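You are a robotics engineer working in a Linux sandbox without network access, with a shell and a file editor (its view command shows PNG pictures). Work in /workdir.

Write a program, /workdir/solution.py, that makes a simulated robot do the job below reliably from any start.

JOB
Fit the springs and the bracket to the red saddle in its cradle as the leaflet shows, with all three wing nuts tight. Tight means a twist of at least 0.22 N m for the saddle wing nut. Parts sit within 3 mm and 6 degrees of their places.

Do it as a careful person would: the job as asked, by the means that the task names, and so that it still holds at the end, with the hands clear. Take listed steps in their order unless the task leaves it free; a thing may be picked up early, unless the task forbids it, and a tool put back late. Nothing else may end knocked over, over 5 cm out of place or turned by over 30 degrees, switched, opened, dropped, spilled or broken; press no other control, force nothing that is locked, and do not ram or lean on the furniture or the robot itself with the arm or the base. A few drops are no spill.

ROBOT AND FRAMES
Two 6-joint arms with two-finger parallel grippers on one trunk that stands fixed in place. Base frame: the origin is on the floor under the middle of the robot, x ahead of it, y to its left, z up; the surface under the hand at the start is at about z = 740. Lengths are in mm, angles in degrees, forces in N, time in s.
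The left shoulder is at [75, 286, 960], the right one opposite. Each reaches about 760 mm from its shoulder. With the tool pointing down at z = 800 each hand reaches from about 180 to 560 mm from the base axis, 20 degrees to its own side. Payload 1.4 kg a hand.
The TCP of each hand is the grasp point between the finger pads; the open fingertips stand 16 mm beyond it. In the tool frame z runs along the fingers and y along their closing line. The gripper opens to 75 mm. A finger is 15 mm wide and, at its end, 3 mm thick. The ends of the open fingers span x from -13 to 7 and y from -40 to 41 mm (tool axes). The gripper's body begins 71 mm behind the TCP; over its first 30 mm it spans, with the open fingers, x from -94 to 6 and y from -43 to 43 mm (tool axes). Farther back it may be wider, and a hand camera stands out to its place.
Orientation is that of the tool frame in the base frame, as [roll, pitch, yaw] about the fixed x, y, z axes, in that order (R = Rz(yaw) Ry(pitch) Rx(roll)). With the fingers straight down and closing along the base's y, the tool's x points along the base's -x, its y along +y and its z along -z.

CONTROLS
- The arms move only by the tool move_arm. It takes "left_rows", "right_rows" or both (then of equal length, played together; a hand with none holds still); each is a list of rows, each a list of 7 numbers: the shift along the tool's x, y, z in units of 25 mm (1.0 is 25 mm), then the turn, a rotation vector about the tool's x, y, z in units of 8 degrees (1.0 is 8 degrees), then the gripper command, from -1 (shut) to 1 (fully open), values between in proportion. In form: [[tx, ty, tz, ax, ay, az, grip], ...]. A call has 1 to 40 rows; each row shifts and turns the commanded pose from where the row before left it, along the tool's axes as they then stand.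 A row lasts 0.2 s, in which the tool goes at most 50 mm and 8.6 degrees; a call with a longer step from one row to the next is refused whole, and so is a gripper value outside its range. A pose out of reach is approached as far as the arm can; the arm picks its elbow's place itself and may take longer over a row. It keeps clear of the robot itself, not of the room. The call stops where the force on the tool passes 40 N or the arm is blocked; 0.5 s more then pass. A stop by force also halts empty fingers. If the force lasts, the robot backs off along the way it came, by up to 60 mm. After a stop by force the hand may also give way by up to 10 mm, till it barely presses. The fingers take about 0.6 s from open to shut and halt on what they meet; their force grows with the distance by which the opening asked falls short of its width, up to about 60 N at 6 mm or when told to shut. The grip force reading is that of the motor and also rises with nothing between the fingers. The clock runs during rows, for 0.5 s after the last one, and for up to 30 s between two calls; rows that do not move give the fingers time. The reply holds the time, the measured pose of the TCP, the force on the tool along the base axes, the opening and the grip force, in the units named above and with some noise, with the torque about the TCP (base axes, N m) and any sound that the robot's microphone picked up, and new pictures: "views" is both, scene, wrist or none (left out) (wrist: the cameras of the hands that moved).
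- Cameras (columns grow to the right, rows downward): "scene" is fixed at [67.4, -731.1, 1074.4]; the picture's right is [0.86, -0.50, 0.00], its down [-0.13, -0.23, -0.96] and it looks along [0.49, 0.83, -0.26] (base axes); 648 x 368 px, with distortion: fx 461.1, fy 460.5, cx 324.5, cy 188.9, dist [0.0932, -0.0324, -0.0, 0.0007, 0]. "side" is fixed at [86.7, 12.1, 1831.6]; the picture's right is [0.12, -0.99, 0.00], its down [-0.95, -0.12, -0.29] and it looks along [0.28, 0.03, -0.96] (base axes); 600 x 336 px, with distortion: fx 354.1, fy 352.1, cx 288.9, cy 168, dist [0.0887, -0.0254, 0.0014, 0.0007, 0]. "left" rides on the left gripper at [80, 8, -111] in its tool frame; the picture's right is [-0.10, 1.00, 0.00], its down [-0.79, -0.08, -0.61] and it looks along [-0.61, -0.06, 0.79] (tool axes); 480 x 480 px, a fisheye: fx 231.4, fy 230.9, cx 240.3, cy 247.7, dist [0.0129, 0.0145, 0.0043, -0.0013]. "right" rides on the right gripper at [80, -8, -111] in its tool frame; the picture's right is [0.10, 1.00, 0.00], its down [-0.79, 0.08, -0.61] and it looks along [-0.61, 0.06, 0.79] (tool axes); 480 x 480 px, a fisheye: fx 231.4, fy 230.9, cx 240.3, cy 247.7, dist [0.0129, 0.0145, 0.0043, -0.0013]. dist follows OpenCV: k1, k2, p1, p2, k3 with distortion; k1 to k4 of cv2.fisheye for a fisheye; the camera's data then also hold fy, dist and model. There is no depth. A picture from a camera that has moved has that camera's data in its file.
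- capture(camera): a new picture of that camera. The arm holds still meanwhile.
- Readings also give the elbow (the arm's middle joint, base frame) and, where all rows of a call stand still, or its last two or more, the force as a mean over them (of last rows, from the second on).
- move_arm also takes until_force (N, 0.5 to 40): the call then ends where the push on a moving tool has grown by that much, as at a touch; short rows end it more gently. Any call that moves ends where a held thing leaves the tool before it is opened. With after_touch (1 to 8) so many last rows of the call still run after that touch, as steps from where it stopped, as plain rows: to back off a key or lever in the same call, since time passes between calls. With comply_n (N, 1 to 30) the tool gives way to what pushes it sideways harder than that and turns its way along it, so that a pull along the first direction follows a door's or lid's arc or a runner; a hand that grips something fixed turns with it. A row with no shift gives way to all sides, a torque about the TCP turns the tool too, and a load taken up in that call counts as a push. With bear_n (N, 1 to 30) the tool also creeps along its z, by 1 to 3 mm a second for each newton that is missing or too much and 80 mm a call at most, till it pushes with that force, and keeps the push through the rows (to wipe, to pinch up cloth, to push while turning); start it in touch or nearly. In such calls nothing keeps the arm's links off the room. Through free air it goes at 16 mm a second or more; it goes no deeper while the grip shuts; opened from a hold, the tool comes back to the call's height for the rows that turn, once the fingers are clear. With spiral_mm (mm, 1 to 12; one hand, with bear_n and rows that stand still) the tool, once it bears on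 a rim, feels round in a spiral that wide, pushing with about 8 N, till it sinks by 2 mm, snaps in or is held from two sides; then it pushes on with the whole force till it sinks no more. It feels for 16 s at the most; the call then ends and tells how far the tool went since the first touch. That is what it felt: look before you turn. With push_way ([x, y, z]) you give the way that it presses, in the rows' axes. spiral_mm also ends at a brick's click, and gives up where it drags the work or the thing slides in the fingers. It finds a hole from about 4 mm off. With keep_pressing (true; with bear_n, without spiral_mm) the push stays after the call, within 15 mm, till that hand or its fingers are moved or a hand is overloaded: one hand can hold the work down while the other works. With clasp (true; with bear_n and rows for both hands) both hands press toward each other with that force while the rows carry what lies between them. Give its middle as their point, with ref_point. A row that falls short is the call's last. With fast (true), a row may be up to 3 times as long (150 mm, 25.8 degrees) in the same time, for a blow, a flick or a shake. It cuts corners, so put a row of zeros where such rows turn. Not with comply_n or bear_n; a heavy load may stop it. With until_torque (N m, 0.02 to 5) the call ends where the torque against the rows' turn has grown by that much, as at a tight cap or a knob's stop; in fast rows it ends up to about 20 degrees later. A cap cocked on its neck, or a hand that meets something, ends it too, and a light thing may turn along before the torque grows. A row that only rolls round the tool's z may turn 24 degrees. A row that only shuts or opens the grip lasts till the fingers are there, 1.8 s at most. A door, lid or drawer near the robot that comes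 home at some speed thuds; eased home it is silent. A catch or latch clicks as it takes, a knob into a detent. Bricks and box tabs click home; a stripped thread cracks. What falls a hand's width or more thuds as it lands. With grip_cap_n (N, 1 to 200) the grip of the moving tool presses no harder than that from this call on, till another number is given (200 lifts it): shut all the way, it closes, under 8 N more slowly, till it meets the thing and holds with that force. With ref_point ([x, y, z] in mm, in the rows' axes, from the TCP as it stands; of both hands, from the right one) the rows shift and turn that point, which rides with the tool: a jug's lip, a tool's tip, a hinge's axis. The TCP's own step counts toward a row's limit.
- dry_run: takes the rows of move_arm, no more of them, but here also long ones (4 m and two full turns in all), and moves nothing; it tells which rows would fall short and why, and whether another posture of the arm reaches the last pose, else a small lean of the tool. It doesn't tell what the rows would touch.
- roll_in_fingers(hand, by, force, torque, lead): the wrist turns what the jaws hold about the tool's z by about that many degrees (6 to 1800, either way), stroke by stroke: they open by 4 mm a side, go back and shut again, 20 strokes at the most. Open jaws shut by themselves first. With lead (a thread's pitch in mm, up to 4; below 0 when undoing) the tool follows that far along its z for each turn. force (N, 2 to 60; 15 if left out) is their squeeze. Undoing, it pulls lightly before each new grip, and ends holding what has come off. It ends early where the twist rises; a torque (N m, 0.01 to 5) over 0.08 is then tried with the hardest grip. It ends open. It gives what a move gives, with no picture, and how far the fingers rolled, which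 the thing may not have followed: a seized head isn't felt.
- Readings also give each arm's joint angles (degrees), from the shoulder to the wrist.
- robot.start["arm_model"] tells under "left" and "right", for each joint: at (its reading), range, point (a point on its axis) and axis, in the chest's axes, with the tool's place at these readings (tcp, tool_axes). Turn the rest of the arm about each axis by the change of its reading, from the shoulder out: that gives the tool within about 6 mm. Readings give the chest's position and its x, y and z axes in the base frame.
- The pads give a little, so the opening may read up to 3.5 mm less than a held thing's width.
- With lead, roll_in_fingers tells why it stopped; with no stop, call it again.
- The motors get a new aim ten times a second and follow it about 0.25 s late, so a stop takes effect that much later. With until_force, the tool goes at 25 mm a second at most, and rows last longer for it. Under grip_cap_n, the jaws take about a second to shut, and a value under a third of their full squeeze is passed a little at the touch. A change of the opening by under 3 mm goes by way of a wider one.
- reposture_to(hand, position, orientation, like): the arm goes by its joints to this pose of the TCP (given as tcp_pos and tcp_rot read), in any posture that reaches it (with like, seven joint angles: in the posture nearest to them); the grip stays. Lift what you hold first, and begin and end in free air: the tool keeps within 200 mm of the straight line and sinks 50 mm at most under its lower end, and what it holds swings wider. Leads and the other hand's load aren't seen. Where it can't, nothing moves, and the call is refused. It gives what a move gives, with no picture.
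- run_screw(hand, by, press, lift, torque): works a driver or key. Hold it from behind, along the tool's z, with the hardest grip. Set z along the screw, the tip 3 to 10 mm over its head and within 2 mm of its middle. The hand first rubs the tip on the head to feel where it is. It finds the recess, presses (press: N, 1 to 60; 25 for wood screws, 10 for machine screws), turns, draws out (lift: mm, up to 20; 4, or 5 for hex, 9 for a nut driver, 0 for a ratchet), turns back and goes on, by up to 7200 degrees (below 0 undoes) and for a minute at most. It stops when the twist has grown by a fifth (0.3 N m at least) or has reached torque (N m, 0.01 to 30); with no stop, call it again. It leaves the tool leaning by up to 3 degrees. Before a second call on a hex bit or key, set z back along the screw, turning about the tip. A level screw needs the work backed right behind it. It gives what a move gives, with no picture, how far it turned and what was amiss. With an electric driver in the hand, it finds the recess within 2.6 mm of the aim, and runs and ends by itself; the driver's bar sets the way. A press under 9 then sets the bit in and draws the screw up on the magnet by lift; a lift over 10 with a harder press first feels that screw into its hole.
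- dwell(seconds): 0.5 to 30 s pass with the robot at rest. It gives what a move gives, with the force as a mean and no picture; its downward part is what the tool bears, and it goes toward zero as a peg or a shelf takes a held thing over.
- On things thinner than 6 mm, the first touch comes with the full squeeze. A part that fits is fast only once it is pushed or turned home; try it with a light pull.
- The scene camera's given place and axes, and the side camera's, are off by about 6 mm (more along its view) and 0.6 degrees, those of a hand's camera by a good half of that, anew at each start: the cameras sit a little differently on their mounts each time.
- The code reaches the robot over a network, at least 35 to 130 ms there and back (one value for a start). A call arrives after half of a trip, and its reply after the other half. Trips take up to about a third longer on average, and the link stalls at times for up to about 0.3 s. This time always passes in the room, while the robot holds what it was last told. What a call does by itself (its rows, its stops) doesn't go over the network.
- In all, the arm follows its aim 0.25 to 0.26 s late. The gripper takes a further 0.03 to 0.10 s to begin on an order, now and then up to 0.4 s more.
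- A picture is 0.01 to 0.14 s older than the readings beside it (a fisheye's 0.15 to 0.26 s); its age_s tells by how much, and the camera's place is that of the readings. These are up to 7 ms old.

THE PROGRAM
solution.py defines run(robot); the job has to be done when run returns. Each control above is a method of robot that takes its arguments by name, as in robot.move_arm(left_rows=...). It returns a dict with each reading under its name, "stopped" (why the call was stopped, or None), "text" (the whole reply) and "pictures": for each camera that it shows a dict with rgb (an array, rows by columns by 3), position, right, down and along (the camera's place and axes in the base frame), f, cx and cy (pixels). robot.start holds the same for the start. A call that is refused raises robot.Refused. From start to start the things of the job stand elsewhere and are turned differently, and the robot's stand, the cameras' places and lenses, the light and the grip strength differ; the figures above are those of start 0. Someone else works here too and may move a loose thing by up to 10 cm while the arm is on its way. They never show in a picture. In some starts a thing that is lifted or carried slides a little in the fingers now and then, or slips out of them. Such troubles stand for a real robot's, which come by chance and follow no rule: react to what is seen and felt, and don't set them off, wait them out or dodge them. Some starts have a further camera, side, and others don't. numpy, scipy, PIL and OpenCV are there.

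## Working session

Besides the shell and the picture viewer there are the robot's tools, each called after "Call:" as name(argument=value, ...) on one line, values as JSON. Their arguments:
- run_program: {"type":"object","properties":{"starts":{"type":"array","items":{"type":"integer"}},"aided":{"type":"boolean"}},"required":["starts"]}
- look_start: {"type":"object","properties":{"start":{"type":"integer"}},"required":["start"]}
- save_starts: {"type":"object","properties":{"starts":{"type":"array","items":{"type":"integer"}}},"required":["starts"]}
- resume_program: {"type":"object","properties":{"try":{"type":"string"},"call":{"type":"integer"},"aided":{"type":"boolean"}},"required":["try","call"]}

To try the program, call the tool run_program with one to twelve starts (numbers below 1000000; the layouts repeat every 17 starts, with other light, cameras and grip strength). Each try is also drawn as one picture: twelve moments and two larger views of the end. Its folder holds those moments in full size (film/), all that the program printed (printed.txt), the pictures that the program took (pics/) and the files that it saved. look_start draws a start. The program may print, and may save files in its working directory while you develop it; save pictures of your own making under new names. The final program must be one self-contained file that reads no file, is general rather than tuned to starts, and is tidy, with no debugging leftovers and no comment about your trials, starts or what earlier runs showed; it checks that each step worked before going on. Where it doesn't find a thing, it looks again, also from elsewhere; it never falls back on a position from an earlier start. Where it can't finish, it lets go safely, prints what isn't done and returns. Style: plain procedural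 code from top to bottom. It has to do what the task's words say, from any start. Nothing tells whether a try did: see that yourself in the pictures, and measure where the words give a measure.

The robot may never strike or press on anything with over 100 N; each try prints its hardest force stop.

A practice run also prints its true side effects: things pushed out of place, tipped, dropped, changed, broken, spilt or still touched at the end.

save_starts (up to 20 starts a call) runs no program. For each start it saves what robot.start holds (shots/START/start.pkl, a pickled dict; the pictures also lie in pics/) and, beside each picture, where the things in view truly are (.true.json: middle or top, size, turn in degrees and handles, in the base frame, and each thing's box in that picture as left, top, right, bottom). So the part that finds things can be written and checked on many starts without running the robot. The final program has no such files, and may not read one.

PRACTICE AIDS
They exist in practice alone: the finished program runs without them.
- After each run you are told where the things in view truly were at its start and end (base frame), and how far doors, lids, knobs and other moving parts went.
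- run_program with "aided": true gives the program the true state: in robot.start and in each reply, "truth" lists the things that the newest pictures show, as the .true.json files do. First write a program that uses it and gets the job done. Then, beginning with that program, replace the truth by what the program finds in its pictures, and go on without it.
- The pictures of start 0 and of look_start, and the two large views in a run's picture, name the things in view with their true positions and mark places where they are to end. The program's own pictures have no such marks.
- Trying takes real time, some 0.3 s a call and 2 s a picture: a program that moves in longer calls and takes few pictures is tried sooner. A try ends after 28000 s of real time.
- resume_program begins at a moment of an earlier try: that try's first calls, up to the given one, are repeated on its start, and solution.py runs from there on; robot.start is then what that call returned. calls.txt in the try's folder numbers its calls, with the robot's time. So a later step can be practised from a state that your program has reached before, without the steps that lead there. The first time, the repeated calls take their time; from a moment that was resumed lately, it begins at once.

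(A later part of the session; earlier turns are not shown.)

```bash
cd /workdir && cat src/30_bench.py src/40_parts.py src/70_survey.py
```

```text
# ---------------------------------------------------------------- the saddle and the bench round it
# The saddle's frame lies on the floor under its middle, with the nose toward -y.

TABLE_TOP, BOARD_TOP, CRADLE_TOP, PAN_TOP, RIM_TOP, STUD_TOP = 740.0, 749.0, 752.0, 758.0, 769.0, 822.0
TABLE_FRONT, TABLE_BACK, WALL = -191.0, 318.0, 340.0
SADDLE_CIRCLES = [(60.1, 94.6), (-117.3, 40.1)]
STUDS = np.array([[58.0, 61.5], [-58.0, 61.5], [0.0, -123.5]])
PEGS = [(0, -162)] + [(side * x, y) for x, y in ((45, -130), (103, 59), (43, 152)) for side in (-1, 1)]
# Blocks as (x from, x to, y from, y to, top): the cradle, the parts board and its three ridges.
BLOCKS = [(-111, 111, -178, 178, CRADLE_TOP), (-147, 171, -405, -214, BOARD_TOP)] + [
    (-64, -34, y - 4, y + 4, 757.0) for y in (-373.5, -309.5, -245.5)]
# Room left to the neighbouring jobs, and the leaflets, which lean back from LEAFLET_FOOT.
NEIGHBOURS = [(-45, 5, -549, -499, 815), (-15, 130, -770, -620, 900), (-80, 100, -900, -790, 800),
              (-152, -38, 438, 750, 805), (0, 170, 458, 545, 950), (-35, 450, 600, 750, 1020)]
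LEAFLETS, LEAFLET_FOOT = [(-211, 211), (-900, -481)], 128.0
# The front edge and the top of the plate that the arms stand on, in the robot's frame.
PLINTH_FRONT, PLINTH_TOP = 143.0, 895.0
MAP_LOW, MAP_HIGH = np.array([-480.0, -900.0]), np.array([450.0, 750.0])

bench = {"stacks": [PAN_TOP] * 3}


def saddle_rim(count=90):
    """Points round the saddle's rim, and their outward directions."""
    (rear, big), (nose, small) = SADDLE_CIRCLES
    lean = np.arcsin((big - small) / (rear - nose))
    back, front = np.linspace(-lean, np.pi + lean, count // 2), np.linspace(np.pi + lean, 2 * np.pi - lean, count // 6)
    share = np.linspace(0, 1, count // 6 + 2)[1:-1]
    turn = np.r_[back, 0 * share + back[-1], front, 0 * share + front[-1]]
    blend = np.r_[0 * back, share, 0 * front + 1, 1 - share]
    outward = np.c_[np.cos(turn), np.sin(turn), 0 * turn]
    centres = np.c_[0 * blend, rear + blend * (nose - rear), 0 * blend + RIM_TOP]
    return centres + outward * (big + blend * (small - big))[:, None], outward


def saddle_outline(eye):
    points, outward = saddle_rim()
    far = (unit(points - eye) * outward).sum(1) > -0.05
    return [(points[far], np.cross(UP, outward[far]), outward[far], "red")]


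def map_bench():
    """Height maps of the fixed things, 1 mm a cell, in the saddle's frame: as they are, and a little shrunk."""
    x, y, heights = np.moveaxis(np.float32(level_grid(MAP_LOW, MAP_HIGH, TABLE_TOP)), 2, 0)
    heights = np.ascontiguousarray(heights)
    heights[(x < TABLE_FRONT) | (x > TABLE_BACK)] = 0
    heights[x > WALL] = 1100
    heights[x + bench["frame"][0][0] < PLINTH_FRONT] = PLINTH_TOP
    for x0, x1, y0, y1, top in BLOCKS + NEIGHBOURS:
        heights[(x >= x0) & (x <= x1) & (y >= y0) & (y <= y1)] = top
    for y0, y1 in LEAFLETS:
        sheet = (x >= LEAFLET_FOOT) & (y >= y0) & (y <= y1)
        heights[sheet] = np.minimum(TABLE_TOP + 4 + 1.72 * (x[sheet] - LEAFLET_FOOT), 1010)
    rim = np.int32(saddle_rim()[0][:, :2] - MAP_LOW + 0.5)[:, ::-1]
    cv2.fillConvexPoly(heights, rim, PAN_TOP)
    cv2.polylines(heights, [rim], True, RIM_TOP, 4)
    for x, y in np.int32(np.array(PEGS) - MAP_LOW):
        cv2.circle(heights, (y, x), 7, RIM_TOP + 1, -1)
    bench.update(heights=heights, ground=cv2.erode(np.maximum(heights, TABLE_TOP), np.ones((5, 5))))


def height_at(points, heights=None):
    cells = np.clip(local(bench["frame"], points)[..., :2], MAP_LOW, MAP_HIGH - 1) - MAP_LOW + 0.5
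    return (bench["heights"] if heights is None else heights)[cells[..., 0].astype(int), cells[..., 1].astype(int)]


def place_shape(polygon, votes, grid, least):
    """The pose on the floor at which the votes are highest within the polygon and lowest round it."""
    step, pose = grid[1, 0, 0] - grid[0, 0, 0], None
    for yaw in range(0, 360, 4):
        shape = np.zeros((81, 81), np.float32)
        cv2.fillPoly(shape, [np.int32((polygon @ rot(yaw * UP)[:2, :2].T)[:, ::-1] / step + 40.5)], 1)
        border = cv2.dilate(shape, np.ones((11, 11))) - shape
        score = cv2.filter2D(np.float32(votes), -1, (shape / shape.sum() - border / border.sum()) / 2)
        if score.max() > least:
            least, pose = score.max(), (grid.reshape(-1, 3)[score.argmax()] * [1, 1, 0], rot(yaw * UP))
    return pose


def find_saddle(pictures):
    """The saddle's rough pose: where its shape best covers the red in the pictures, or None."""
    grid = level_grid([0, -700], [900, 800], RIM_TOP - 8, 5.0)
    votes, seen = 0.0, 0.2
    for picture in pictures:
        pixels = project(picture, grid)
        red, green, blue = np.moveaxis(colours(picture, pixels) + 0.02, 2, 0)
        weight = sample(picture["open"], pixels, cv2.INTER_NEAREST) * unit(grid - picture["camera"][0])[..., 2] ** 2
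        votes = votes + 10 * weight * np.where((red > 1.4 * green) & (red * blue > 1.35 * green ** 2), 1, -1)
        seen = seen + 10 * weight
    return place_shape(saddle_rim()[0][:, :2], votes / seen, grid, 0.4)


# ---------------------------------------------------------------- the parts' shapes
# A part's frame lies in the middle of its underside, as fitted. Its round body is a list of tubes:
# (inner radius, outer radius below, outer radius above, z from, z to).

TUBES = {"pad": [(4.4, 16, 16, 0, 7), (4.4, 9.5, 9.5, 7, 10.5), (4.4, 9.5, 7.3, 10.5, 13)],
         "spring": [(10.5, 14, 14, 0, 40)],
         "spacer": [(10.3, 13, 13, 0, 43)],
         "cup": [(4.4, 7.3, 9.5, 0, 2.5), (4.4, 9.5, 9.5, 2.5, 7), (4.4, 15.5, 15.5, 7, 10)],
         "bracket": [(9, 11.2, 11.2, 4, 74)],
         "washer": [(4.5, 11, 11, 0, 2)],
         "nut": [(3.9, 8.5, 7.15, 0, 11)],
         "stud": [(0, 4, 4, PAN_TOP - STUD_TOP, -1), (0, 4, 3, -1, 0)]}
WING = np.array([(7.5, 3.3), (15, 6.5), (19.5, 10), (20.5, 21), (18.5, 23), (14, 23), (11.5, 20.5), (7, 11)])
WING_THICKNESS, PLATE_THICKNESS, COIL_PITCH = 3.8, 4.0, 6.1
POST = np.array([0.0, -8.5])
PLATE = np.array([(15, -130), (15, 55), (74, 55), (74, 85), (-74, 85), (-74, 55), (-15, 55), (-15, -130)], float)

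TWO_WAY = ("spring", "spacer", "washer")
COUNTS = {"pad": 3, "spring": 2, "spacer": 1, "cup": 2, "bracket": 1, "washer": 3, "nut": 3}
WEIGHTS = {"spring": 0.4, "spacer": 0.5, "cup": 0.3, "bracket": 3.5, "nut": 0.2}

# The known parts, each with its kind and pose; one that is fitted also names its stud.
parts = []


def within(polygon, u, v):
    inside = np.zeros(np.shape(u), bool)
    for (u0, v0), (u1, v1) in zip(polygon, np.roll(polygon, 1, axis=0)):
        if v0 != v1:
            inside ^= ((v0 > v) != (v1 > v)) & (u < u0 + (v - v0) * (u1 - u0) / (v1 - v0))
    return inside


def solid(kind, points):
    x, y, z = np.moveaxis(points, -1, 0)
    r = np.hypot(x, y)
    inside = np.zeros(r.shape, bool)
    for hole, below, above, z0, z1 in TUBES[kind]:
        inside |= (z >= z0) & (z <= z1) & (r >= hole) & (r <= below + (z - z0) / (z1 - z0) * (above - below))
    if kind == "nut":
        inside |= (np.abs(y) < WING_THICKNESS / 2) & within(WING, np.abs(x), z)
    if kind == "bracket":
        holes = np.any([np.hypot(x - u, y - v) < 5 for u, v in STUDS - POST], axis=0)
        inside |= (z >= 0) & (z <= PLATE_THICKNESS) & within(PLATE, x, y) & ~holes
    return inside


def circle(count):
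    turn = np.arange(count) * 2 * np.pi / count
    return np.c_[np.cos(turn), np.sin(turn), 0 * turn]


@cache
def skin(kind, spacing):
    """Points all over a part's surface."""
    points = []
    for hole, below, above, z0, z1 in TUBES[kind]:
        corners = [(hole, z0), (below, z0), (above, z1), (hole, z1)]
        for r, z in np.vstack([corners, polyline(corners + corners[:1], spacing)[0]]):
            points.append(r * circle(int(6.3 * r / spacing) + 4) + z * UP)
    if kind in ("nut", "bracket"):
        polygon = WING if kind == "nut" else PLATE
        flat = level_grid(polygon.min(0), polygon.max(0), 0, spacing).reshape(-1, 3)[:, :2]
        flat = np.vstack([flat[within(polygon, *flat.T)], polygon, polyline([*polygon, polygon[0]], spacing)[0]])
        if kind == "nut":
            points += [np.insert(flat * [side, 1], 1, y * WING_THICKNESS / 2, axis=1)
                       for side in (-1, 1) for y in np.linspace(-1, 1, int(WING_THICKNESS / spacing) + 2)]
            points.append(below * circle(24) + z1 * UP)
        else:
            points += [np.insert(flat, 2, z, axis=1) for z in (0, PLATE_THICKNESS)]
    return np.vstack(points)


def height_of(kind):
    return WING[:, 1].max() if kind == "nut" else TUBES[kind][-1][4]


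def hole_of(kind):
    """The hole that goes on its stud first."""
    return np.r_[STUDS[NOSE] - POST, 0] if kind == "bracket" else np.zeros(3)


def middle(part):
    return apply(part["pose"], UP * height_of(part["kind"]) / 2)


def part_outline(kind, eye):
    """The edges of a part that show from eye: its contour, and the rims of a smooth, bright one."""
    edges = []
    for hole, below, above, z0, z1 in TUBES[kind]:
        for r, z, face in ((below, z0, -1), (above, z1, 1)):
            ring = circle(int(2 * r) + 8)
            sight = unit(eye - r * ring - z * UP)
            end_shows = face * sight[:, 2] > 0
            side_shows = (sight * (ring + UP * (below - above) / (z1 - z0))).sum(1) > 0
            rim = end_shows & (kind not in ("pad", "spring", "bracket", "stud"))
            keep = rim | ((end_shows != side_shows) & (z1 - z0 > 3 or kind in ("pad", "stud")))
            edges.append(np.c_[r * ring + z * UP, np.cross(UP, ring), ring + 0.3 * face * UP, rim][keep])
            ring = circle(int(2 * hole) + 8)
            if rim.all() and face * sight[0, 2] > 0.3:
                edges.append(np.c_[hole * ring + z * UP, np.cross(UP, ring), 0.3 * face * UP - ring, ring[:, 2] + 1])
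        for side in (-1, 1) if z1 - z0 > 3 and np.hypot(*eye[:2]) > 0.25 * abs(eye[2]) else ():
            out = rot(UP * side * np.degrees(np.arccos(min(1, below / np.hypot(*eye[:2]))))) @ unit(eye * [1, 1, 0])
            points, tangents = polyline([below * out + z0 * UP, above * out + z1 * UP], 2.5)
            edges.append(np.c_[points, tangents, 0 * points + out, 0 * points[:, 0]])
    if kind == "nut":
        for side in (-1, 1):
            points, tangents = polyline(np.insert(WING * [side, 1], 1, 0, axis=1), 2.5)
            out = side * np.cross([0, 1, 0], tangents)
            face = -np.sign(((eye - points) * out).sum(1) * eye[1])[:, None] * np.array([0, 1, 0])
            edges.append(np.c_[points + face * WING_THICKNESS / 2, tangents, out + face, 0 * points[:, 0]])
    if kind == "bracket":
        lines = [polyline(np.insert([*PLATE, PLATE[0]], 2, 0, axis=1), 5)]
        lines += [(5 * circle(12) + [*(hole - POST), 0], np.cross(circle(12), UP)) for hole in STUDS]
        for points, tangents in lines:
            out = np.cross(tangents, UP)
            face = -np.sign(((eye - points) * out).sum(1))[:, None] * UP
            edges.append(np.c_[points + (face + UP) * PLATE_THICKNESS / 2, tangents, out + face, 0 * points[:, 0]])
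    points, tangents, outward, rim = np.split(np.vstack(edges), [3, 6, 9], axis=1)
    steps = np.r_[0.3, 0.7, np.arange(1.2, 110 if kind == "bracket" else 45, 1.2)]
    sight = unit(eye - points)[:, None] * steps[:, None]
    beside = (points + 0.5 * unit(outward))[:, None]
    keep = ~solid(kind, beside + sight).any(1) & ((rim[:, 0] > 0) | ~solid(kind, beside - sight).any(1))
    keep &= ~solid(kind, points + 0.2 * outward * [-1, -1, 1]) | (rim[:, 0] == 0)
    if kind == "spring":
        points, tangents = points - outward * [1, 1, 5.3], tangents * COIL_PITCH / 3
    channels = {"pad": ["dark"], "spring": ["grey", "colour"]}.get(kind, ["colour"])
    return [(points[keep], tangents[keep], outward[keep], channel) for channel in channels]


def map_obstacles(without=(0, 0), wary=False):
    """Bring the height maps up to date: with every thing as it is, and with every thing widened.
    What stands at the place without is left out; wary allows for parts that are not known."""
    heights = bench["heights"].copy()
    spared = local(bench["frame"], [*without[:2], 0])[:2]
    for stud in STUDS[np.linalg.norm(STUDS - spared, axis=1) > 8]:
        cv2.circle(heights, np.int32(stud - MAP_LOW + 0.5)[::-1].tolist(), 4, STUD_TOP, -1)
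    for part in parts:
        if np.linalg.norm(local(bench["frame"], part["pose"][0])[:2] - spared) > 8:
            points = local(bench["frame"], apply(part["pose"], skin(part["kind"], 0.8)))
            cells = np.int32(np.clip(points[:, :2], MAP_LOW, MAP_HIGH - 1) - MAP_LOW + 0.5)
            np.maximum.at(heights, tuple(cells.T), np.float32(points[:, 2]))
    bench["blocks"] = cv2.dilate(heights, np.ones((19, 19)))
    if wary:
        y = np.arange(MAP_LOW[1], MAP_HIGH[1])
        heights = np.maximum(heights, np.float32(TABLE_TOP + np.where((y < -430) | (y > 170), 75, 53)))
    bench["near"] = cv2.dilate(heights, np.ones((5, 5)))
    bench["wide"] = cv2.dilate(heights, cv2.getStructuringElement(cv2.MORPH_ELLIPSE, (23, 23)))


# ---------------------------------------------------------------- looking round
# Postures of the left arm that look down from high up; the right arm mirrors them.
HIGH_VIEWS = np.array([[-50.0, 20, 85, 60, 0, 0], [-55, 27, 80, 62, -20, 60], [-15, 25, 78, 55, 20, -60],
                       [-10, 10, 95, 60, 0, 0]])
# Closer views, as (x and y in the saddle's frame, distance, tilt, lean to the side, roll).
CLOSE_VIEWS = {"right": [(-90, -450, 190, 0, 0, 0), (40, -470, 200, 10, 15, -50), (200, -400, 190, 20, 0, 0),
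                         (220, -290, 190, 20, -10, 35), (60, -300, 170, 10, 0, 0), (0, -330, 190, 0, 20, 70),
                         (-110, -300, 170, 0, -15, -60), (-120, -160, 180, 10, 0, 0), (30, -190, 190, 20, -10, -30),
                         (0, -60, 220, 25, 10, 30)],
               "left": [(0, 330, 230, 0, 0, 0), (20, 300, 230, 15, -15, -60), (0, 80, 200, 0, 15, 60),
                        (40, 60, 190, 20, 0, 0), (-120, 40, 190, 0, -10, -40), (0, -60, 200, 5, -20, -60),
                        (-120, -130, 180, 0, 0, 0), (10, -150, 190, 20, 10, 40), (-70, -280, 190, 15, 0, 0),
                        (50, -280, 200, 25, -10, -25)]}


def view_posture(hand, target, distance, tilt, side=0, roll=0):
    """The posture nearest to the wished view of the target, or None."""
    heading = heading_to(hand, target)
    sight = rot([0, -15, 0]) @ UP
    costs, poses = [], []
    for more in range(-10, 51, 5):
        for share in (1, 0.5, 0):
            axes = rot(heading * UP) @ rot([side * share, 0, 0]) @ pointing(0, tilt + more, roll * share)
            for farther in range(0, 200, 15):
                costs.append(abs(more) / 10 + farther / 30 + 3 * (1 - share))
                poses.append((target - axes @ (MOUNT[hand][0] + sight * (distance + farther)), axes))
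    poses = stack(poses)
    free = (joint_room(hand, poses) > 5) & (np.minimum(*clearance(poses, FULL_OPENING)) > 22)
    free &= rigid_postures(hand, poses)[:, 2] > STRETCHED_ELBOW - 5
    best = np.where(free, costs, np.inf).argmin()
    return posture(hand, (poses[0][best], poses[1][best])) if free.any() else None


def look_at(robot, hand, target, *view):
    """A list with the picture of the target from this view, empty if the arm can't take it."""
    goal = view_posture(hand, target, *view)
    if goal is None or not travel(robot, hand, goal, FULL_OPENING):
        return []
    return [take_picture(robot, hand)]


def studs_outline(eye, studs=range(3)):
    """The edges of the studs' ends, as far as no part hides them."""
    outline = []
    for stud in studs:
        top = np.r_[STUDS[stud], STUD_TOP]
        points, tangents, outward, channel = part_outline("stud", eye - top)[0]
        bare = points[:, 2] > max(bench["stacks"][stud] - STUD_TOP, -25)
        outline.append((points[bare] + top, tangents[bare], outward[bare], channel))
    return outline


def place_bench(pictures):
    rough = find_saddle(pictures)
    if rough:
        pose, _ = fit_pose(saddle_outline, rough, pictures, [20, 20, 5, 1e-3, 1e-3, 5], [8, 4, 2, 1.5])
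        bench["saddle"] = pose[0] * [1, 1, 0], pose[1]
        bench["frame"] = pose[0] * [1, 1, 0], np.eye(3)
        map_bench()
    return rough


def close_views(robot, offset=0):
    map_obstacles(wary=True)
    return [picture for hand, views in CLOSE_VIEWS.items() for x, y, *view in views
            for picture in look_at(robot, hand, apply(bench["frame"], [x + offset, y + offset, TABLE_TOP]), *view)]


def survey(robot):
    """Look at the bench from many sides, calibrate the arms and find the saddle. Returns the pictures."""
    pictures = []
    for hand, other, mirror in (("left", "right", 1), ("right", "left", [-1, 1, 1, 1, -1, -1])):
        play(robot, other, paced(other, [arms[other]["aim"], PARKED[other]]))
        for goal in HIGH_VIEWS * mirror:
            play(robot, hand, paced(hand, [arms[hand]["aim"], goal]))
            pictures.append(take_picture(robot, hand))
    if not place_bench(calibrate(pictures, match_features(pictures), (10, 5, 2, 1))):
        return None
    pictures += close_views(robot)
    matches = match_features(pictures)
    place_bench(calibrate(pictures, matches, (10, 5, 2, 1)))
    pictures = calibrate(pictures, matches, (3, 1.5, 0.7, 0.4, 0.4), height_at)
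    if not place_bench(pictures):
        return None
    near = [p for p in pictures if np.linalg.norm(p["camera"][0] - bench["frame"][0] - STUD_TOP * UP) < 330]
    bench["saddle"], _ = fit_pose(studs_outline, bench["saddle"], near, [3, 3, 1e-3, 1e-3, 1e-3, 1], [4, 3, 2, 1.5])
    bench["rest"] = bench["saddle"]
    return pictures


def forget(part):
    parts[:] = [other for other in parts if other is not part]


def note_parts(pictures, place=None):
    """Add the parts that the pictures show, round the place or anywhere, to those that are known."""
    if not any(part["kind"] == "bracket" for part in parts):
        parts.extend(find_bracket(pictures))
    for part in parts:
        if part["kind"] == "bracket" or "stud" in part:
            explain(pictures, part)
    for part in find_parts(pictures, [kind for kind in COUNTS if kind != "bracket" and still_needed(kind)], place):
        part["checked"] = place is not None and np.linalg.norm((middle(part) - place)[:2]) < 40
        same = [other for other in parts if "stud" not in other and np.linalg.norm(middle(other) - middle(part)) < 16]
        if part["checked"] or all(part["support"] > other["support"] for other in same):
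            for other in same:
                forget(other)
            parts.append(part)
            log('  found', part['kind'], middle(part), 'tilt', tilt_of(part), 'sup', part['support'], 'area', part['area'], 'rough', 1000 * part['rough'])
    map_obstacles()


@cache
def viewpoints(hand):
    """Tool poses all round the origin, from which the hand's camera sees it, and the camera's places."""
    sights = [rot([aside, up, 0]) @ UP for aside, up in ((0, -15), (0, 5), (-30, -14), (30, -14))]
    poses, eyes = [], []
    for heading, tilt, spin, sight in product(range(0, 360, 20), (20, 35, 50, 63), range(-120, 121, 30), sights):
        axes = pointing(heading, tilt, spin) @ swing(sight, UP)
        for distance in (125, 150, 180, 220, 270, 330):
            eyes.append(-distance * axes @ sight)
            poses.append((eyes[-1] - axes @ MOUNT[hand][0], axes))
    return stack(poses), np.array(eyes)


def look_round(robot, hand, place, count):
    """Pictures of a place from near by, and from as many sides as can be."""
    poses, eyes = viewpoints(hand)
    poses = shifted(poses, place)
    q = rigid_postures(hand, poses)
    choices = np.flatnonzero((joint_room(hand, poses) > 6) & (q[:, 2] > STRETCHED_ELBOW))
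    choices = choices[np.minimum(*clearance((poses[0][choices], poses[1][choices]), FULL_OPENING)) > 18]
    lines = place + eyes[choices, None] * np.linspace(0.2, 1, 30)[:, None]
    hidden = (height_at(lines, bench["blocks"]) > lines[..., 2] - 8).any(1)
    q, eyes = q[choices], eyes[choices]
    cost = np.linalg.norm(eyes, axis=1) + 150 * hidden + np.abs(q[:, 4:]) @ [0.4, 0.15]
    pictures = []
    for _ in range(min(count, len(choices))):
        best = (cost + 0.4 * np.abs(q - arms[hand]["q"]).max(1)).argmin()
        cost += 2.2 * np.maximum(70 - angle(eyes, eyes[best]), 0)
        if travel(robot, hand, posture(hand, (poses[0][choices[best]], poses[1][choices[best]])), FULL_OPENING):
            pictures.append(take_picture(robot, hand))
    return pictures


def look_closely(robot, place):
    """Look at a place from several sides and note the parts round it."""
    log('LOOK', place)
    map_obstacles(wary=True)
    place = np.r_[place[:2], BOARD_TOP + 8]
    note_parts(look_round(robot, nearest_hand(place), place, 4), place)


def look_again(robot, part):
    forget(part)
    look_closely(robot, middle(part))


def still_needed(kind):
    return COUNTS[kind] - sum(part["kind"] == kind and "stud" in part for part in parts)


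def loose_parts(kind):
    """As many loose parts of this kind as are still needed, the most clearly seen first."""
    found = [part for part in parts if part["kind"] == kind and "stud" not in part]
    return sorted(found, key=lambda part: -part["support"])[:still_needed(kind)]


def doubtful(part):
    unsure_kind = part["kind"] in ("spring", "spacer") and 0.011 < part["rough"] < 0.022
    return not part["checked"] and (unsure_kind or part["support"] < 0.33 or not stands_level(part))
```

```bash
cd /workdir && cat src/45_finding.py; cat dev/rec.py dev/t_fake.py dev/fake.py dev/mk.sh dev/sub.py
```

```text
# ---------------------------------------------------------------- finding parts in pictures

# Each kind's map of evidence, and how much a wood-like look counts against it: steel mirrors the wood.
LOOKS = {"pad": (0, 0.4), "cup": (1, 0.3), "spring": (3, 0.8), "spacer": (2, 0.15), "washer": (2, 1.0),
         "nut": (2, 0.12), "bracket": (3, 1.0), "any": (3, 1.0)}
LEAST_AREA = {"pad": 150, "cup": 120, "spring": 250, "spacer": 200, "washer": 50, "nut": 40}
PATCH_STEP = 1.5


def evidence(picture):
    """Maps that are positive where the picture shows something black, brass, steel or any of these,
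    negative where it shows the wood or the saddle, and zero where the background is unknown."""
    if "evidence" not in picture:
        size = picture["open"].shape
        pixels = np.stack(np.meshgrid(np.arange(1.5, size[1], 4), np.arange(1.5, size[0], 4)), axis=-1)
        ground = height_at(on_level(picture, pixels, TABLE_TOP + 5))
        tall = cv2.dilate(bench["heights"], np.ones((19, 19)))
        for z in np.arange(TABLE_TOP, picture["camera"][0][2], 25):
            ground[height_at(on_level(picture, pixels, z), tall) > max(z, RIM_TOP + 2)] = 0
        ground = cv2.resize(ground, size[::-1], interpolation=cv2.INTER_NEAREST)
        pan = cv2.resize(np.float32(height_at(on_level(picture, pixels, RIM_TOP)) == PAN_TOP), size[::-1]) > 0.9
        known = cv2.erode(picture["open"] * (ground > 0), np.ones((5, 5))) > 0
        light = cv2.dilate(ground, np.ones((15, 15))) > TABLE_TOP
        shades = np.log(picture["smooth"] / np.float32(255 * 128) + 0.04)
        warmth, green = shades @ np.float32([1, 0, -1]), shades @ np.float32([-0.7, 1, -0.3])
        maps = np.zeros((*size, 4), np.float32)
        for region in (known & light, known & ~light):
            wood = region & (ground < PAN_TOP) & (green > -0.15)
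            if wood.sum() > 500:
                greener = green[region] - np.median(green[wood])
                odd = np.maximum(1 - warmth[region] / np.median(warmth[wood]), 0) / 0.25 + greener / 0.04 - 1.3
                odd = np.where(pan[region], np.maximum(odd, green[region] / 0.1 + 2.7), odd)
                black = (np.median(shades[wood, 1]) - shades[region, 1] - 0.45) / 0.15
                brass = (greener - 0.075) / 0.025
                looks = np.c_[np.maximum(black, -0.3), brass, np.minimum(-brass, np.maximum(-black, 0.4)), odd]
                maps[region] = np.minimum(looks, odd[:, None])
        picture["evidence"] = np.int16(100 * np.clip(maps, -1, 1))
        for stud in range(3):
            explain([picture], {"kind": "stud", "pose": (stud_top(stud), np.eye(3))})
    return picture["evidence"]


def likeness(picture, kind, points):
    value = sample(evidence(picture), project(picture, points))[..., LOOKS[kind][0]] / np.float32(100)
    return np.maximum(value, LOOKS[kind][1] * value)


def silhouette(picture, part):
    mask = np.zeros_like(picture["open"])
    pixels = np.int32(np.clip(project(picture, apply(part["pose"], skin(part["kind"], 0.8))) + 0.5, 0, len(mask) - 1))
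    mask[pixels[:, 1], pixels[:, 0]] = 1
    return cv2.morphologyEx(mask, cv2.MORPH_CLOSE, np.ones((3, 3)))


def explain(pictures, part):
    """Take a known part out of the pictures' evidence."""
    for picture in pictures:
        maps, covered = evidence(picture), cv2.dilate(silhouette(picture, part), np.ones((5, 5))) > 0
        maps[covered & (maps[..., 3] > 0)] = 0


def best_views(pictures, place, count=6):
    """The nearest pictures that show the place, from as many sides as can be."""
    ring = place + 20 * circle(12)
    sights = np.array([place - picture["camera"][0] for picture in pictures])
    shown = np.array([(likeness(picture, "any", ring) != 0).mean() for picture in pictures])
    merit, chosen = (shown > 0.3) * shown / np.linalg.norm(sights, axis=1), []
    while len(chosen) < count and merit.max() > 0:
        chosen.append(merit.argmax())
        merit *= np.minimum(1, 0.6 + angle(sights, sights[chosen[-1]]) / 50)
        merit[chosen[-1]] = 0
    return [pictures[i] for i in chosen]


@cache
def attitudes(kind):
    """The orientations in which a loose part may lie, the upright ones first."""
    found = []
    for tilt in np.arange(0, 91 if kind in TWO_WAY else 181, 22.5):
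        for heading in np.linspace(0, 360, int(15.5 * np.sin(np.radians(tilt))) + 1, endpoint=False):
            found += [rot(heading * UP) @ rot([0, tilt, 0]) @ rot(spin * UP)
                      for spin in range(0, 180, 180 if kind != "nut" else 30 if tilt else 15)]
    return np.array(found)


@cache
def filling(kind):
    """Points all through a part, a little short of its surface."""
    points = np.moveaxis(np.mgrid[-21:21.1:1.2, -21:21.1:1.2, 1:height_of(kind):1.3], 0, 3).reshape(-1, 3)
    return points[solid(kind, points[:, None] + 0.35 * np.vstack([np.eye(3), -np.eye(3)])).all(1)]


def resting_heights(bodies, spots):
    """How high the middle of each body lies when it is lowered onto the bench at each spot."""
    ground = height_at(spots.mean(0) + level_grid([-64, -64], [65, 65], 0), bench["ground"])
    if np.ptp(ground) == 0:
        return np.tile(ground.max() - bodies[..., 2].min(1), (len(spots), 1))
    cells = np.int32(np.round(bodies[..., :2])) @ [129, 1]
    return np.array([(ground.ravel()[cells + start] - bodies[..., 2]).max(1)
                     for start in np.int32(np.round(spots - spots.mean(0))[:, :2] + 64) @ [129, 1]])


def match_shape(kind, place, views, turns, reach):
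    """For each spot within reach of the place and each orientation: where the part's middle would
    rest, and the area of its silhouette that looks like it."""
    centre = UP * height_of(kind) / 2
    flat = level_grid(place[:2] - reach, place[:2] + reach + 1, 0, 2.0).reshape(-1, 3)
    heights = resting_heights((skin(kind, 5) - centre) @ np.swapaxes(turns, 1, 2), flat)
    spots = np.float32(flat[:, None] + (heights[..., None] if reach else place[2]) * UP)
    bodies = np.float32(filling(kind) - centre) @ np.float32(np.swapaxes(turns, 1, 2))
    half, origin = int(np.linalg.norm(bodies[0], axis=1).max() * 1.15 / PATCH_STEP) + 1, spots.mean((0, 1), float)
    gain = 0.0
    for view in views:
        sight = origin - view["camera"][0]
        axes = swing(UP, sight)

        def cells(offsets, limit):
            u, v, depth = np.moveaxis(offsets @ np.float32(axes / [PATCH_STEP, PATCH_STEP, np.linalg.norm(sight)]), 2, 0)
            row, column = (np.int32(np.clip(w / (1 + depth), -limit, limit) + (limit + 0.5)) for w in (u, v))
            return row * (2 * limit + 1) + column

        side = PATCH_STEP * (half + reach)
        patch = likeness(view, kind, origin + level_grid([-side] * 2, [side + 1] * 2, 0, PATCH_STEP) @ axes.T)
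        shapes = np.zeros((len(turns), (2 * half + 1) ** 2), np.float32)
        np.put_along_axis(shapes, cells(bodies, half), 1, axis=1)
        windows = np.lib.stride_tricks.sliding_window_view(patch, (2 * half + 1,) * 2).reshape(-1, shapes.shape[1])
        gain = gain + np.take_along_axis(windows @ shapes.T, cells(spots - np.float32(origin), reach), axis=0)
    return spots, gain * PATCH_STEP ** 2 / len(views)


def tilt_of(part):
    tilt = angle(part["pose"][1][:, 2], UP)
    return min(tilt, 180 - tilt) if part["kind"] in TWO_WAY else tilt


def toppled(kind, pose, floor):
    """The pose in which the part comes to rest on a level floor."""
    if angle(pose[1][:, 2], UP) < 30:
        return np.r_[pose[0][:2], floor], swing(pose[1][:, 2], UP) @ pose[1]
    centre, turn = UP * height_of(kind) / 2, pose[1]
    body = skin(kind, 3) - centre
    for step in np.repeat([4, 2, 1], [12, 3, 3]):
        turn = max([turn] + [rot(step * way) @ turn for way in circle(12)], key=lambda t: (body @ t[2]).min())
    return np.r_[apply(pose, centre)[:2], floor - (body @ turn[2]).min()] - turn @ centre, turn


def refine(kind, pose, views, floor=None):
    """The part fitted to the edges in the pictures: at rest on a level floor, or else leaning on a step."""
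    spread = [3, 3, 1.5, 10, 10, 10]
    if floor:
        pose, spread = toppled(kind, pose, floor), [3, 3, 1e-3, 1e-3, 1e-3, 10]
    pose, support = fit_pose(partial(part_outline, kind), pose, views, spread, [5, 4, 3, 2, 1.5])
    if kind in TWO_WAY and pose[1][2, 2] < 0:
        pose = compose(pose, (height_of(kind) * UP, rot([180, 0, 0])))
    return {"kind": kind, "pose": pose, "support": support, "floor": floor}


def likely_area(part, views):
    return match_shape(part["kind"], middle(part), views, part["pose"][1][None], 0)[1].item()


def prior(part):
    """How likely a part is to lie like this: it has to rest on the bench, and most stand upright."""
    body = apply(part["pose"], skin(part["kind"], 3))
    gaps = body[:, 2] - height_at(body)
    feet = np.float32(body[gaps < 2.5, :2])
    if len(feet) < 3 or cv2.pointPolygonTest(cv2.convexHull(feet), middle(part)[:2], True) < -2:
        return 0.7
    return np.interp(tilt_of(part), [0.1, 1, 125, 150], [1.2, 1, 1, 0.8])


def roughness(part, views):
    """How much the brightness varies along a tube: a spring's coils show, the spacer is smooth."""
    lines = apply(part["pose"], (9 * circle(16))[:, None] + np.arange(4, 37, 1.5)[:, None] * UP)
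    shades = [np.log(colours(view, project(view, lines))[..., 2] + 0.1) for view in views]
    return np.median(np.abs(np.diff(shades, 2, axis=2)))


def identify(place, kinds, pictures):
    """The part, of one of these kinds, that the pictures show near the place, or None."""
    views, guesses, found = best_views(pictures, place), [], []
    for kind in kinds if len(views) > 1 else ():
        turns = attitudes(kind)
        spots, gain = match_shape(kind, place, views, turns, 14)
        stances = np.digitize(angle(turns[:, :, 2], UP), [1, 60, 120, 179])
        for stance in set(stances):
            spot, turn = np.unravel_index((gain * (stances == stance)).argmax(), gain.shape)
            pose = spots[spot, turn] - turns[turn][:, 2] * height_of(kind) / 2, turns[turn]
            guesses.append((gain[spot, turn] * (1 + 0.2 * (stance == 0)), kind, pose))
    guesses.sort(key=lambda guess: -guess[0])
    for gain, kind, pose in guesses[:7]:
        if gain > max(50, 0.7 * guesses[0][0]):
            body = apply(pose, skin(kind, 3))
            ground = height_at(body, bench["ground"])
            gaps = body[:, 2] - ground
            floors = [ground[gaps.argmin()]]
            if np.ptp(height_at(body[gaps < gaps.min() + 12, None] + 2 * circle(4))) > 1:
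                floors.append(None)
            found += [refine(kind, pose, views, floor) for floor in floors]
    for part in found:
        if part["kind"] in ("spring", "spacer"):
            kind = "spring" if roughness(part, views) > 0.016 else "spacer"
            part.update(refine(kind, part["pose"], views, part["floor"]))
        part["area"] = likely_area(part, views)
        part["merit"] = part["area"] * (0.3 + part["support"]) * prior(part)
    best = max(found, key=lambda part: part["merit"], default=None)
    if best is None or best["support"] < 0.17 or best["area"] < LEAST_AREA[best["kind"]]:
        return None
    return dict(best, rough=roughness(best, views))


def find_bracket(pictures):
    """A list with the bracket, empty if the pictures don't show it."""
    grid = level_grid(bench["frame"][0][:2] - 280, bench["frame"][0][:2] + [300, 600], TABLE_TOP + PLATE_THICKNESS, 4.0)
    votes, seen = np.zeros(grid.shape[:2]), 0.05
    for picture in pictures:
        odd = likeness(picture, "bracket", grid)
        weight = (200 / np.linalg.norm(grid - picture["camera"][0], axis=2)) ** 4
        votes, seen = votes + weight * odd, seen + weight * (odd != 0)
    pose = place_shape(PLATE, votes / seen, grid, 0.55)
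    if pose is None:
        return []
    part = refine("bracket", pose, best_views(pictures, pose[0] + TABLE_TOP * UP, 3), TABLE_TOP)
    return [dict(part, checked=True)] if part["support"] > 0.25 else []


def find_parts(pictures, kinds, near=None):
    """All the parts of these kinds that the pictures show, anywhere or near a place."""
    flat = apply(bench["frame"], level_grid([TABLE_FRONT, -620], [TABLE_BACK, 440], 0, 3.0))
    flat[..., 2] = height_at(flat)
    layers = np.array([flat + z * UP for z in (3, 12, 38)])
    untried, found = np.tile((flat[..., 2] > 0) & (flat[..., 2] <= PAN_TOP), (3, 1, 1)), []
    if near is not None:
        untried &= np.linalg.norm((flat - near)[..., :2], axis=2) < 130
    while untried.any():
        places, votes, seen = layers[untried], 0.0, 0.3
        for picture in pictures:
            odd = likeness(picture, "any", places)
            weight = 200 / np.linalg.norm(places - picture["camera"][0], axis=1)
            votes, seen = votes + weight ** 2 * odd, seen + weight ** 2 * (odd != 0)
        filled = np.zeros(untried.shape, np.float32)
        filled[untried] = np.maximum(votes / seen, 0) * (seen > 1)
        untried &= filled > 0
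        mass = cv2.GaussianBlur(np.moveaxis(filled, 0, 2), (0, 0), 2.5)
        if mass.max() < 0.12:
            break
        row, column, layer = np.unravel_index(mass.argmax(), mass.shape)
        place = layers[layer, row, column]
        part = identify(place, kinds, pictures)
        untried &= np.linalg.norm(layers - place, axis=3) > 12
        if part:
            found.append(part)
            explain(pictures, part)
    return found


# dev recorder: wraps the robot, logs every call to log.pkl (append mode) and log.txt
import pickle, time, traceback, types
np.set_printoptions(suppress=True, precision=2, linewidth=250)
REC = {'n': 0, 'clock': 0, 'truth': [], 't0': time.time(), 'pics': 0}
LIMIT, STEP_LIMIT, RESUME = 3600, 260, None
def log(*a):
    with open('log.txt', 'a') as f: print('[%d %.0f]' % (REC['n'], REC['clock']), *[('%.2f' % x if isinstance(x, (float, np.floating)) else x) for x in a], file=f)
def dump(**e):
    with open('log.pkl', 'ab') as f: pickle.dump(dict(e, n=REC['n']), f)
def note_truth(T):
    for t in T or []:
        REC['truth'] = [k for k in REC['truth'] if not (k['name'] == t['name'] and np.abs(np.array(k['centre']) - t['centre']).max() < 8)] + [t]
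_take_picture, _play = take_picture, play
def take_picture(robot, hand):
    p = _take_picture(robot, hand); REC['pics'] += 1; p['n'] = REC['n']
    dump(kind='pic', hand=hand, shot=REC['shot'], q=p['q'], slack=p['slack'], width=p['width'], truth=REC['now'], error=arms[hand]['error'].copy())
    return p
def play(robot, hand, path, opening=None, **o):
    r = _play(robot, hand, path, opening, **o)
    dump(kind='move', hand=hand, **{k: arms[hand][k] for k in ('q', 'aim', 'width', 'force', 'torque')})
    return r
def recorded(robot):
    def wrap(name):
        def f(**k):
            if time.time() - REC['t0'] > LIMIT or REC['n'] - REC.get('mark', 0) > STEP_LIMIT: raise TimeoutError('dev cap')
            r = getattr(robot, name)(**k); REC['n'] += 1; REC['last'] = r
            REC['clock'] = r.get('clock', REC['clock'])
            if name == 'capture':
                REC['shot'] = r['pictures'][k['camera']]; REC['now'] = r.get('truth'); note_truth(r.get('truth'))
            elif r.get('stopped'): log('STOPPED', r['stopped'])
            if name != 'capture':
                for l in r['text'].split('\n'):
                    if 'sound' in l or 'thud' in l or 'click' in l or 'crack' in l or 'short' in l: log('TEXT', l)
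            return r
        return f
    note_truth(robot.start.get('truth'))
    return types.SimpleNamespace(start=robot.start, Refused=robot.Refused, **{n: wrap(n) for n in ('move_arm', 'capture', 'dwell', 'roll_in_fingers', 'reposture_to', 'dry_run')})
def run(robot):
    if RESUME: resume(*RESUME)
    try: main(recorded(robot))
    except TimeoutError: log('CAP')
    except Exception: log(traceback.format_exc()); print(traceback.format_exc()[-600:])
    log('END real %.0f s, pics %d' % (time.time() - REC['t0'], REC['pics']))
KIND={'rubber pad':'pad','coil spring':'spring','nose spacer':'spacer','spring cup':'cup','saddle bracket':'bracket','saddle washer':'washer','saddle wing nut':'nut'}
def true_miss(kind,pose):
    c=apply(pose,[0,-22.5*(kind=='bracket'),height_of(kind)/2]);T=[t for t in REC.get('now') or [] if KIND.get(t['name'])==kind]
    if not T: return ''
    t=min(T,key=lambda t:np.linalg.norm(t['centre']-c))
    return 'TRUE %s z%d t%d/%.0f'%((t['centre']-c).round().astype(int).tolist(),t['foot_top_z'][0],t['tilt'],tilt_of(dict(kind=kind,pose=pose)))
def checkpoint(todo):
    REC['mark']=REC['n']
    dump(kind='state',arms=arms,parts=parts,todo=todo,bench={k:bench[k] for k in ('frame','saddle','rest','stacks')})
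def resume(run,n):
    global prepare
    with open(f'/workdir/runs/{run}/log.pkl','rb') as f:
        while True:
            e=pickle.load(f)
            if e['kind']=='state' and e['n']==n: break
    arms.update(e['arms']);parts[:]=e['parts'];STEPS[:]=e['todo'];bench.update(e['bench']);map_bench();map_obstacles();REC['n']=REC['mark']=n
    dump(kind='cal', error={h: arms[h]['error'] for h in HANDS}, frame=bench['frame'], saddle=bench['saddle'])
    prepare=lambda robot:True
import sys;sys.path.insert(0,'/workdir/dev')
exec(open('/workdir/dev/lib.py').read())
for f in ['rec.py','fake.py']: exec(compile(open('/workdir/dev/'+f).read(),f,'exec'))
os.chdir('/workdir/tmp');[os.path.exists(f) and os.remove(f) for f in ('log.txt','log.pkl')]
D=sys.argv[1] if len(sys.argv)>1 else '007_start42'
PICS=good_pics(D);dump=lambda **k:0
survey=lambda robot:list(PICS)
def seek(kind,poses,*a): return poses[0],.8
_take=take;W={'w':0}
def take(robot,part,grip): W['w']=grip['width']-1;return _take(robot,part,grip)
_look=look_closely
def look_closely(robot,place):
    if 'looked' not in W: _look(robot,place);W['looked']=1
    if 'last' in W: p=W.pop('last');parts.append(dict(p,checked=True));map_obstacles()
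def look_again(robot,part): forget(part);W['last']=part;look_closely(robot,middle(part))
_let=let_go
def let_go(robot,hand,*a):
    h=arms[hand]['held']
    if h: W['last']=dict(kind=h['kind'],pose=(np.r_[held_pose(hand)[0][:2],height_at(held_pose(hand)[0])],np.eye(3)),support=.7,rough=0)
    _let(robot,hand,*a)
leaning=lambda *a:np.zeros(6)
FRICTION=FRICTION*0.01
_fn=fit_nut
def fit_nut(*a): _fn(*a);return True
_tg=tighten
def tighten(robot,nut): _tg(robot,nut);pull_tight(robot,'left',nut['pose'][0]);return True
run(fake_robot())
# crude offline stand-in to catch plain bugs: replays one picture, arm follows its aim exactly
import types
def fake_robot(run='006_start24'):
    L=load(run);shots={e['hand']:e['shot'] for e in L if e['kind']=='pic'}
    st={h:[forward(h,PARKED[h]),75.] for h in HANDS}
    def reply():
        r={'stopped':None,'text':'','clock':0}
        for h in HANDS:
            r.update({h+'_tcp_pos':st[h][0][0],h+'_tcp_rot':Rotation.from_matrix(st[h][0][1]).as_euler('xyz',degrees=True),h+'_gripper_width':max(st[h][1],W['w']),h+'_wrist_force':[0,0,0],h+'_wrist_torque':[0,0,0],h+'_grip_force':0,h+'_joint angles':[0]*7})
        return r
    def move_arm(**k):
        for h in HANDS:
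            for row in k.get(h+'_rows',[]):
                row=np.array(row);assert np.isfinite(row).all();st[h]=[compose(st[h][0],(row[:3]*25,rot(row[3:6]*8))),(row[6]+1)*37.5]
        return reply()
    def capture(camera): return {'pictures':{camera:shots[camera]},'truth':[]}
    return types.SimpleNamespace(start=reply(),Refused=KeyError,move_arm=move_arm,capture=capture,dwell=lambda **k:reply(),reposture_to=lambda **k:reply(),dry_run=lambda **k:reply(),roll_in_fingers=lambda **k:reply())
def fake_survey(robot,run='006_start24'):
    L=load(run);P=pics_of(L,0,59);take_readings(robot.start)
    for a in arms.values(): a['aim']=a['q']
    for p in P: note_truth(p['truth'])
    bench['saddle']=bench['frame'];map_obstacles();return P
#!/bin/bash
cd /workdir; cat src/*.py dev/rec.py "$@" > solution.py; python -m py_compile solution.py
def sub(f,a,b,n=1):
    f='/workdir/'+f if f[0]!='/' else f
    s=open(f).read();assert s.count(a)>=1,(f,a);open(f,'w').write(s.replace(a,b) if n==0 else s.replace(a,b,n))
def cut(f,a,b,new):
    s=open(f).read();i=s.index(a);j=s.index(b,i+1) if b else len(s);open(f,'w').write(s[:i]+new+s[j:])
```

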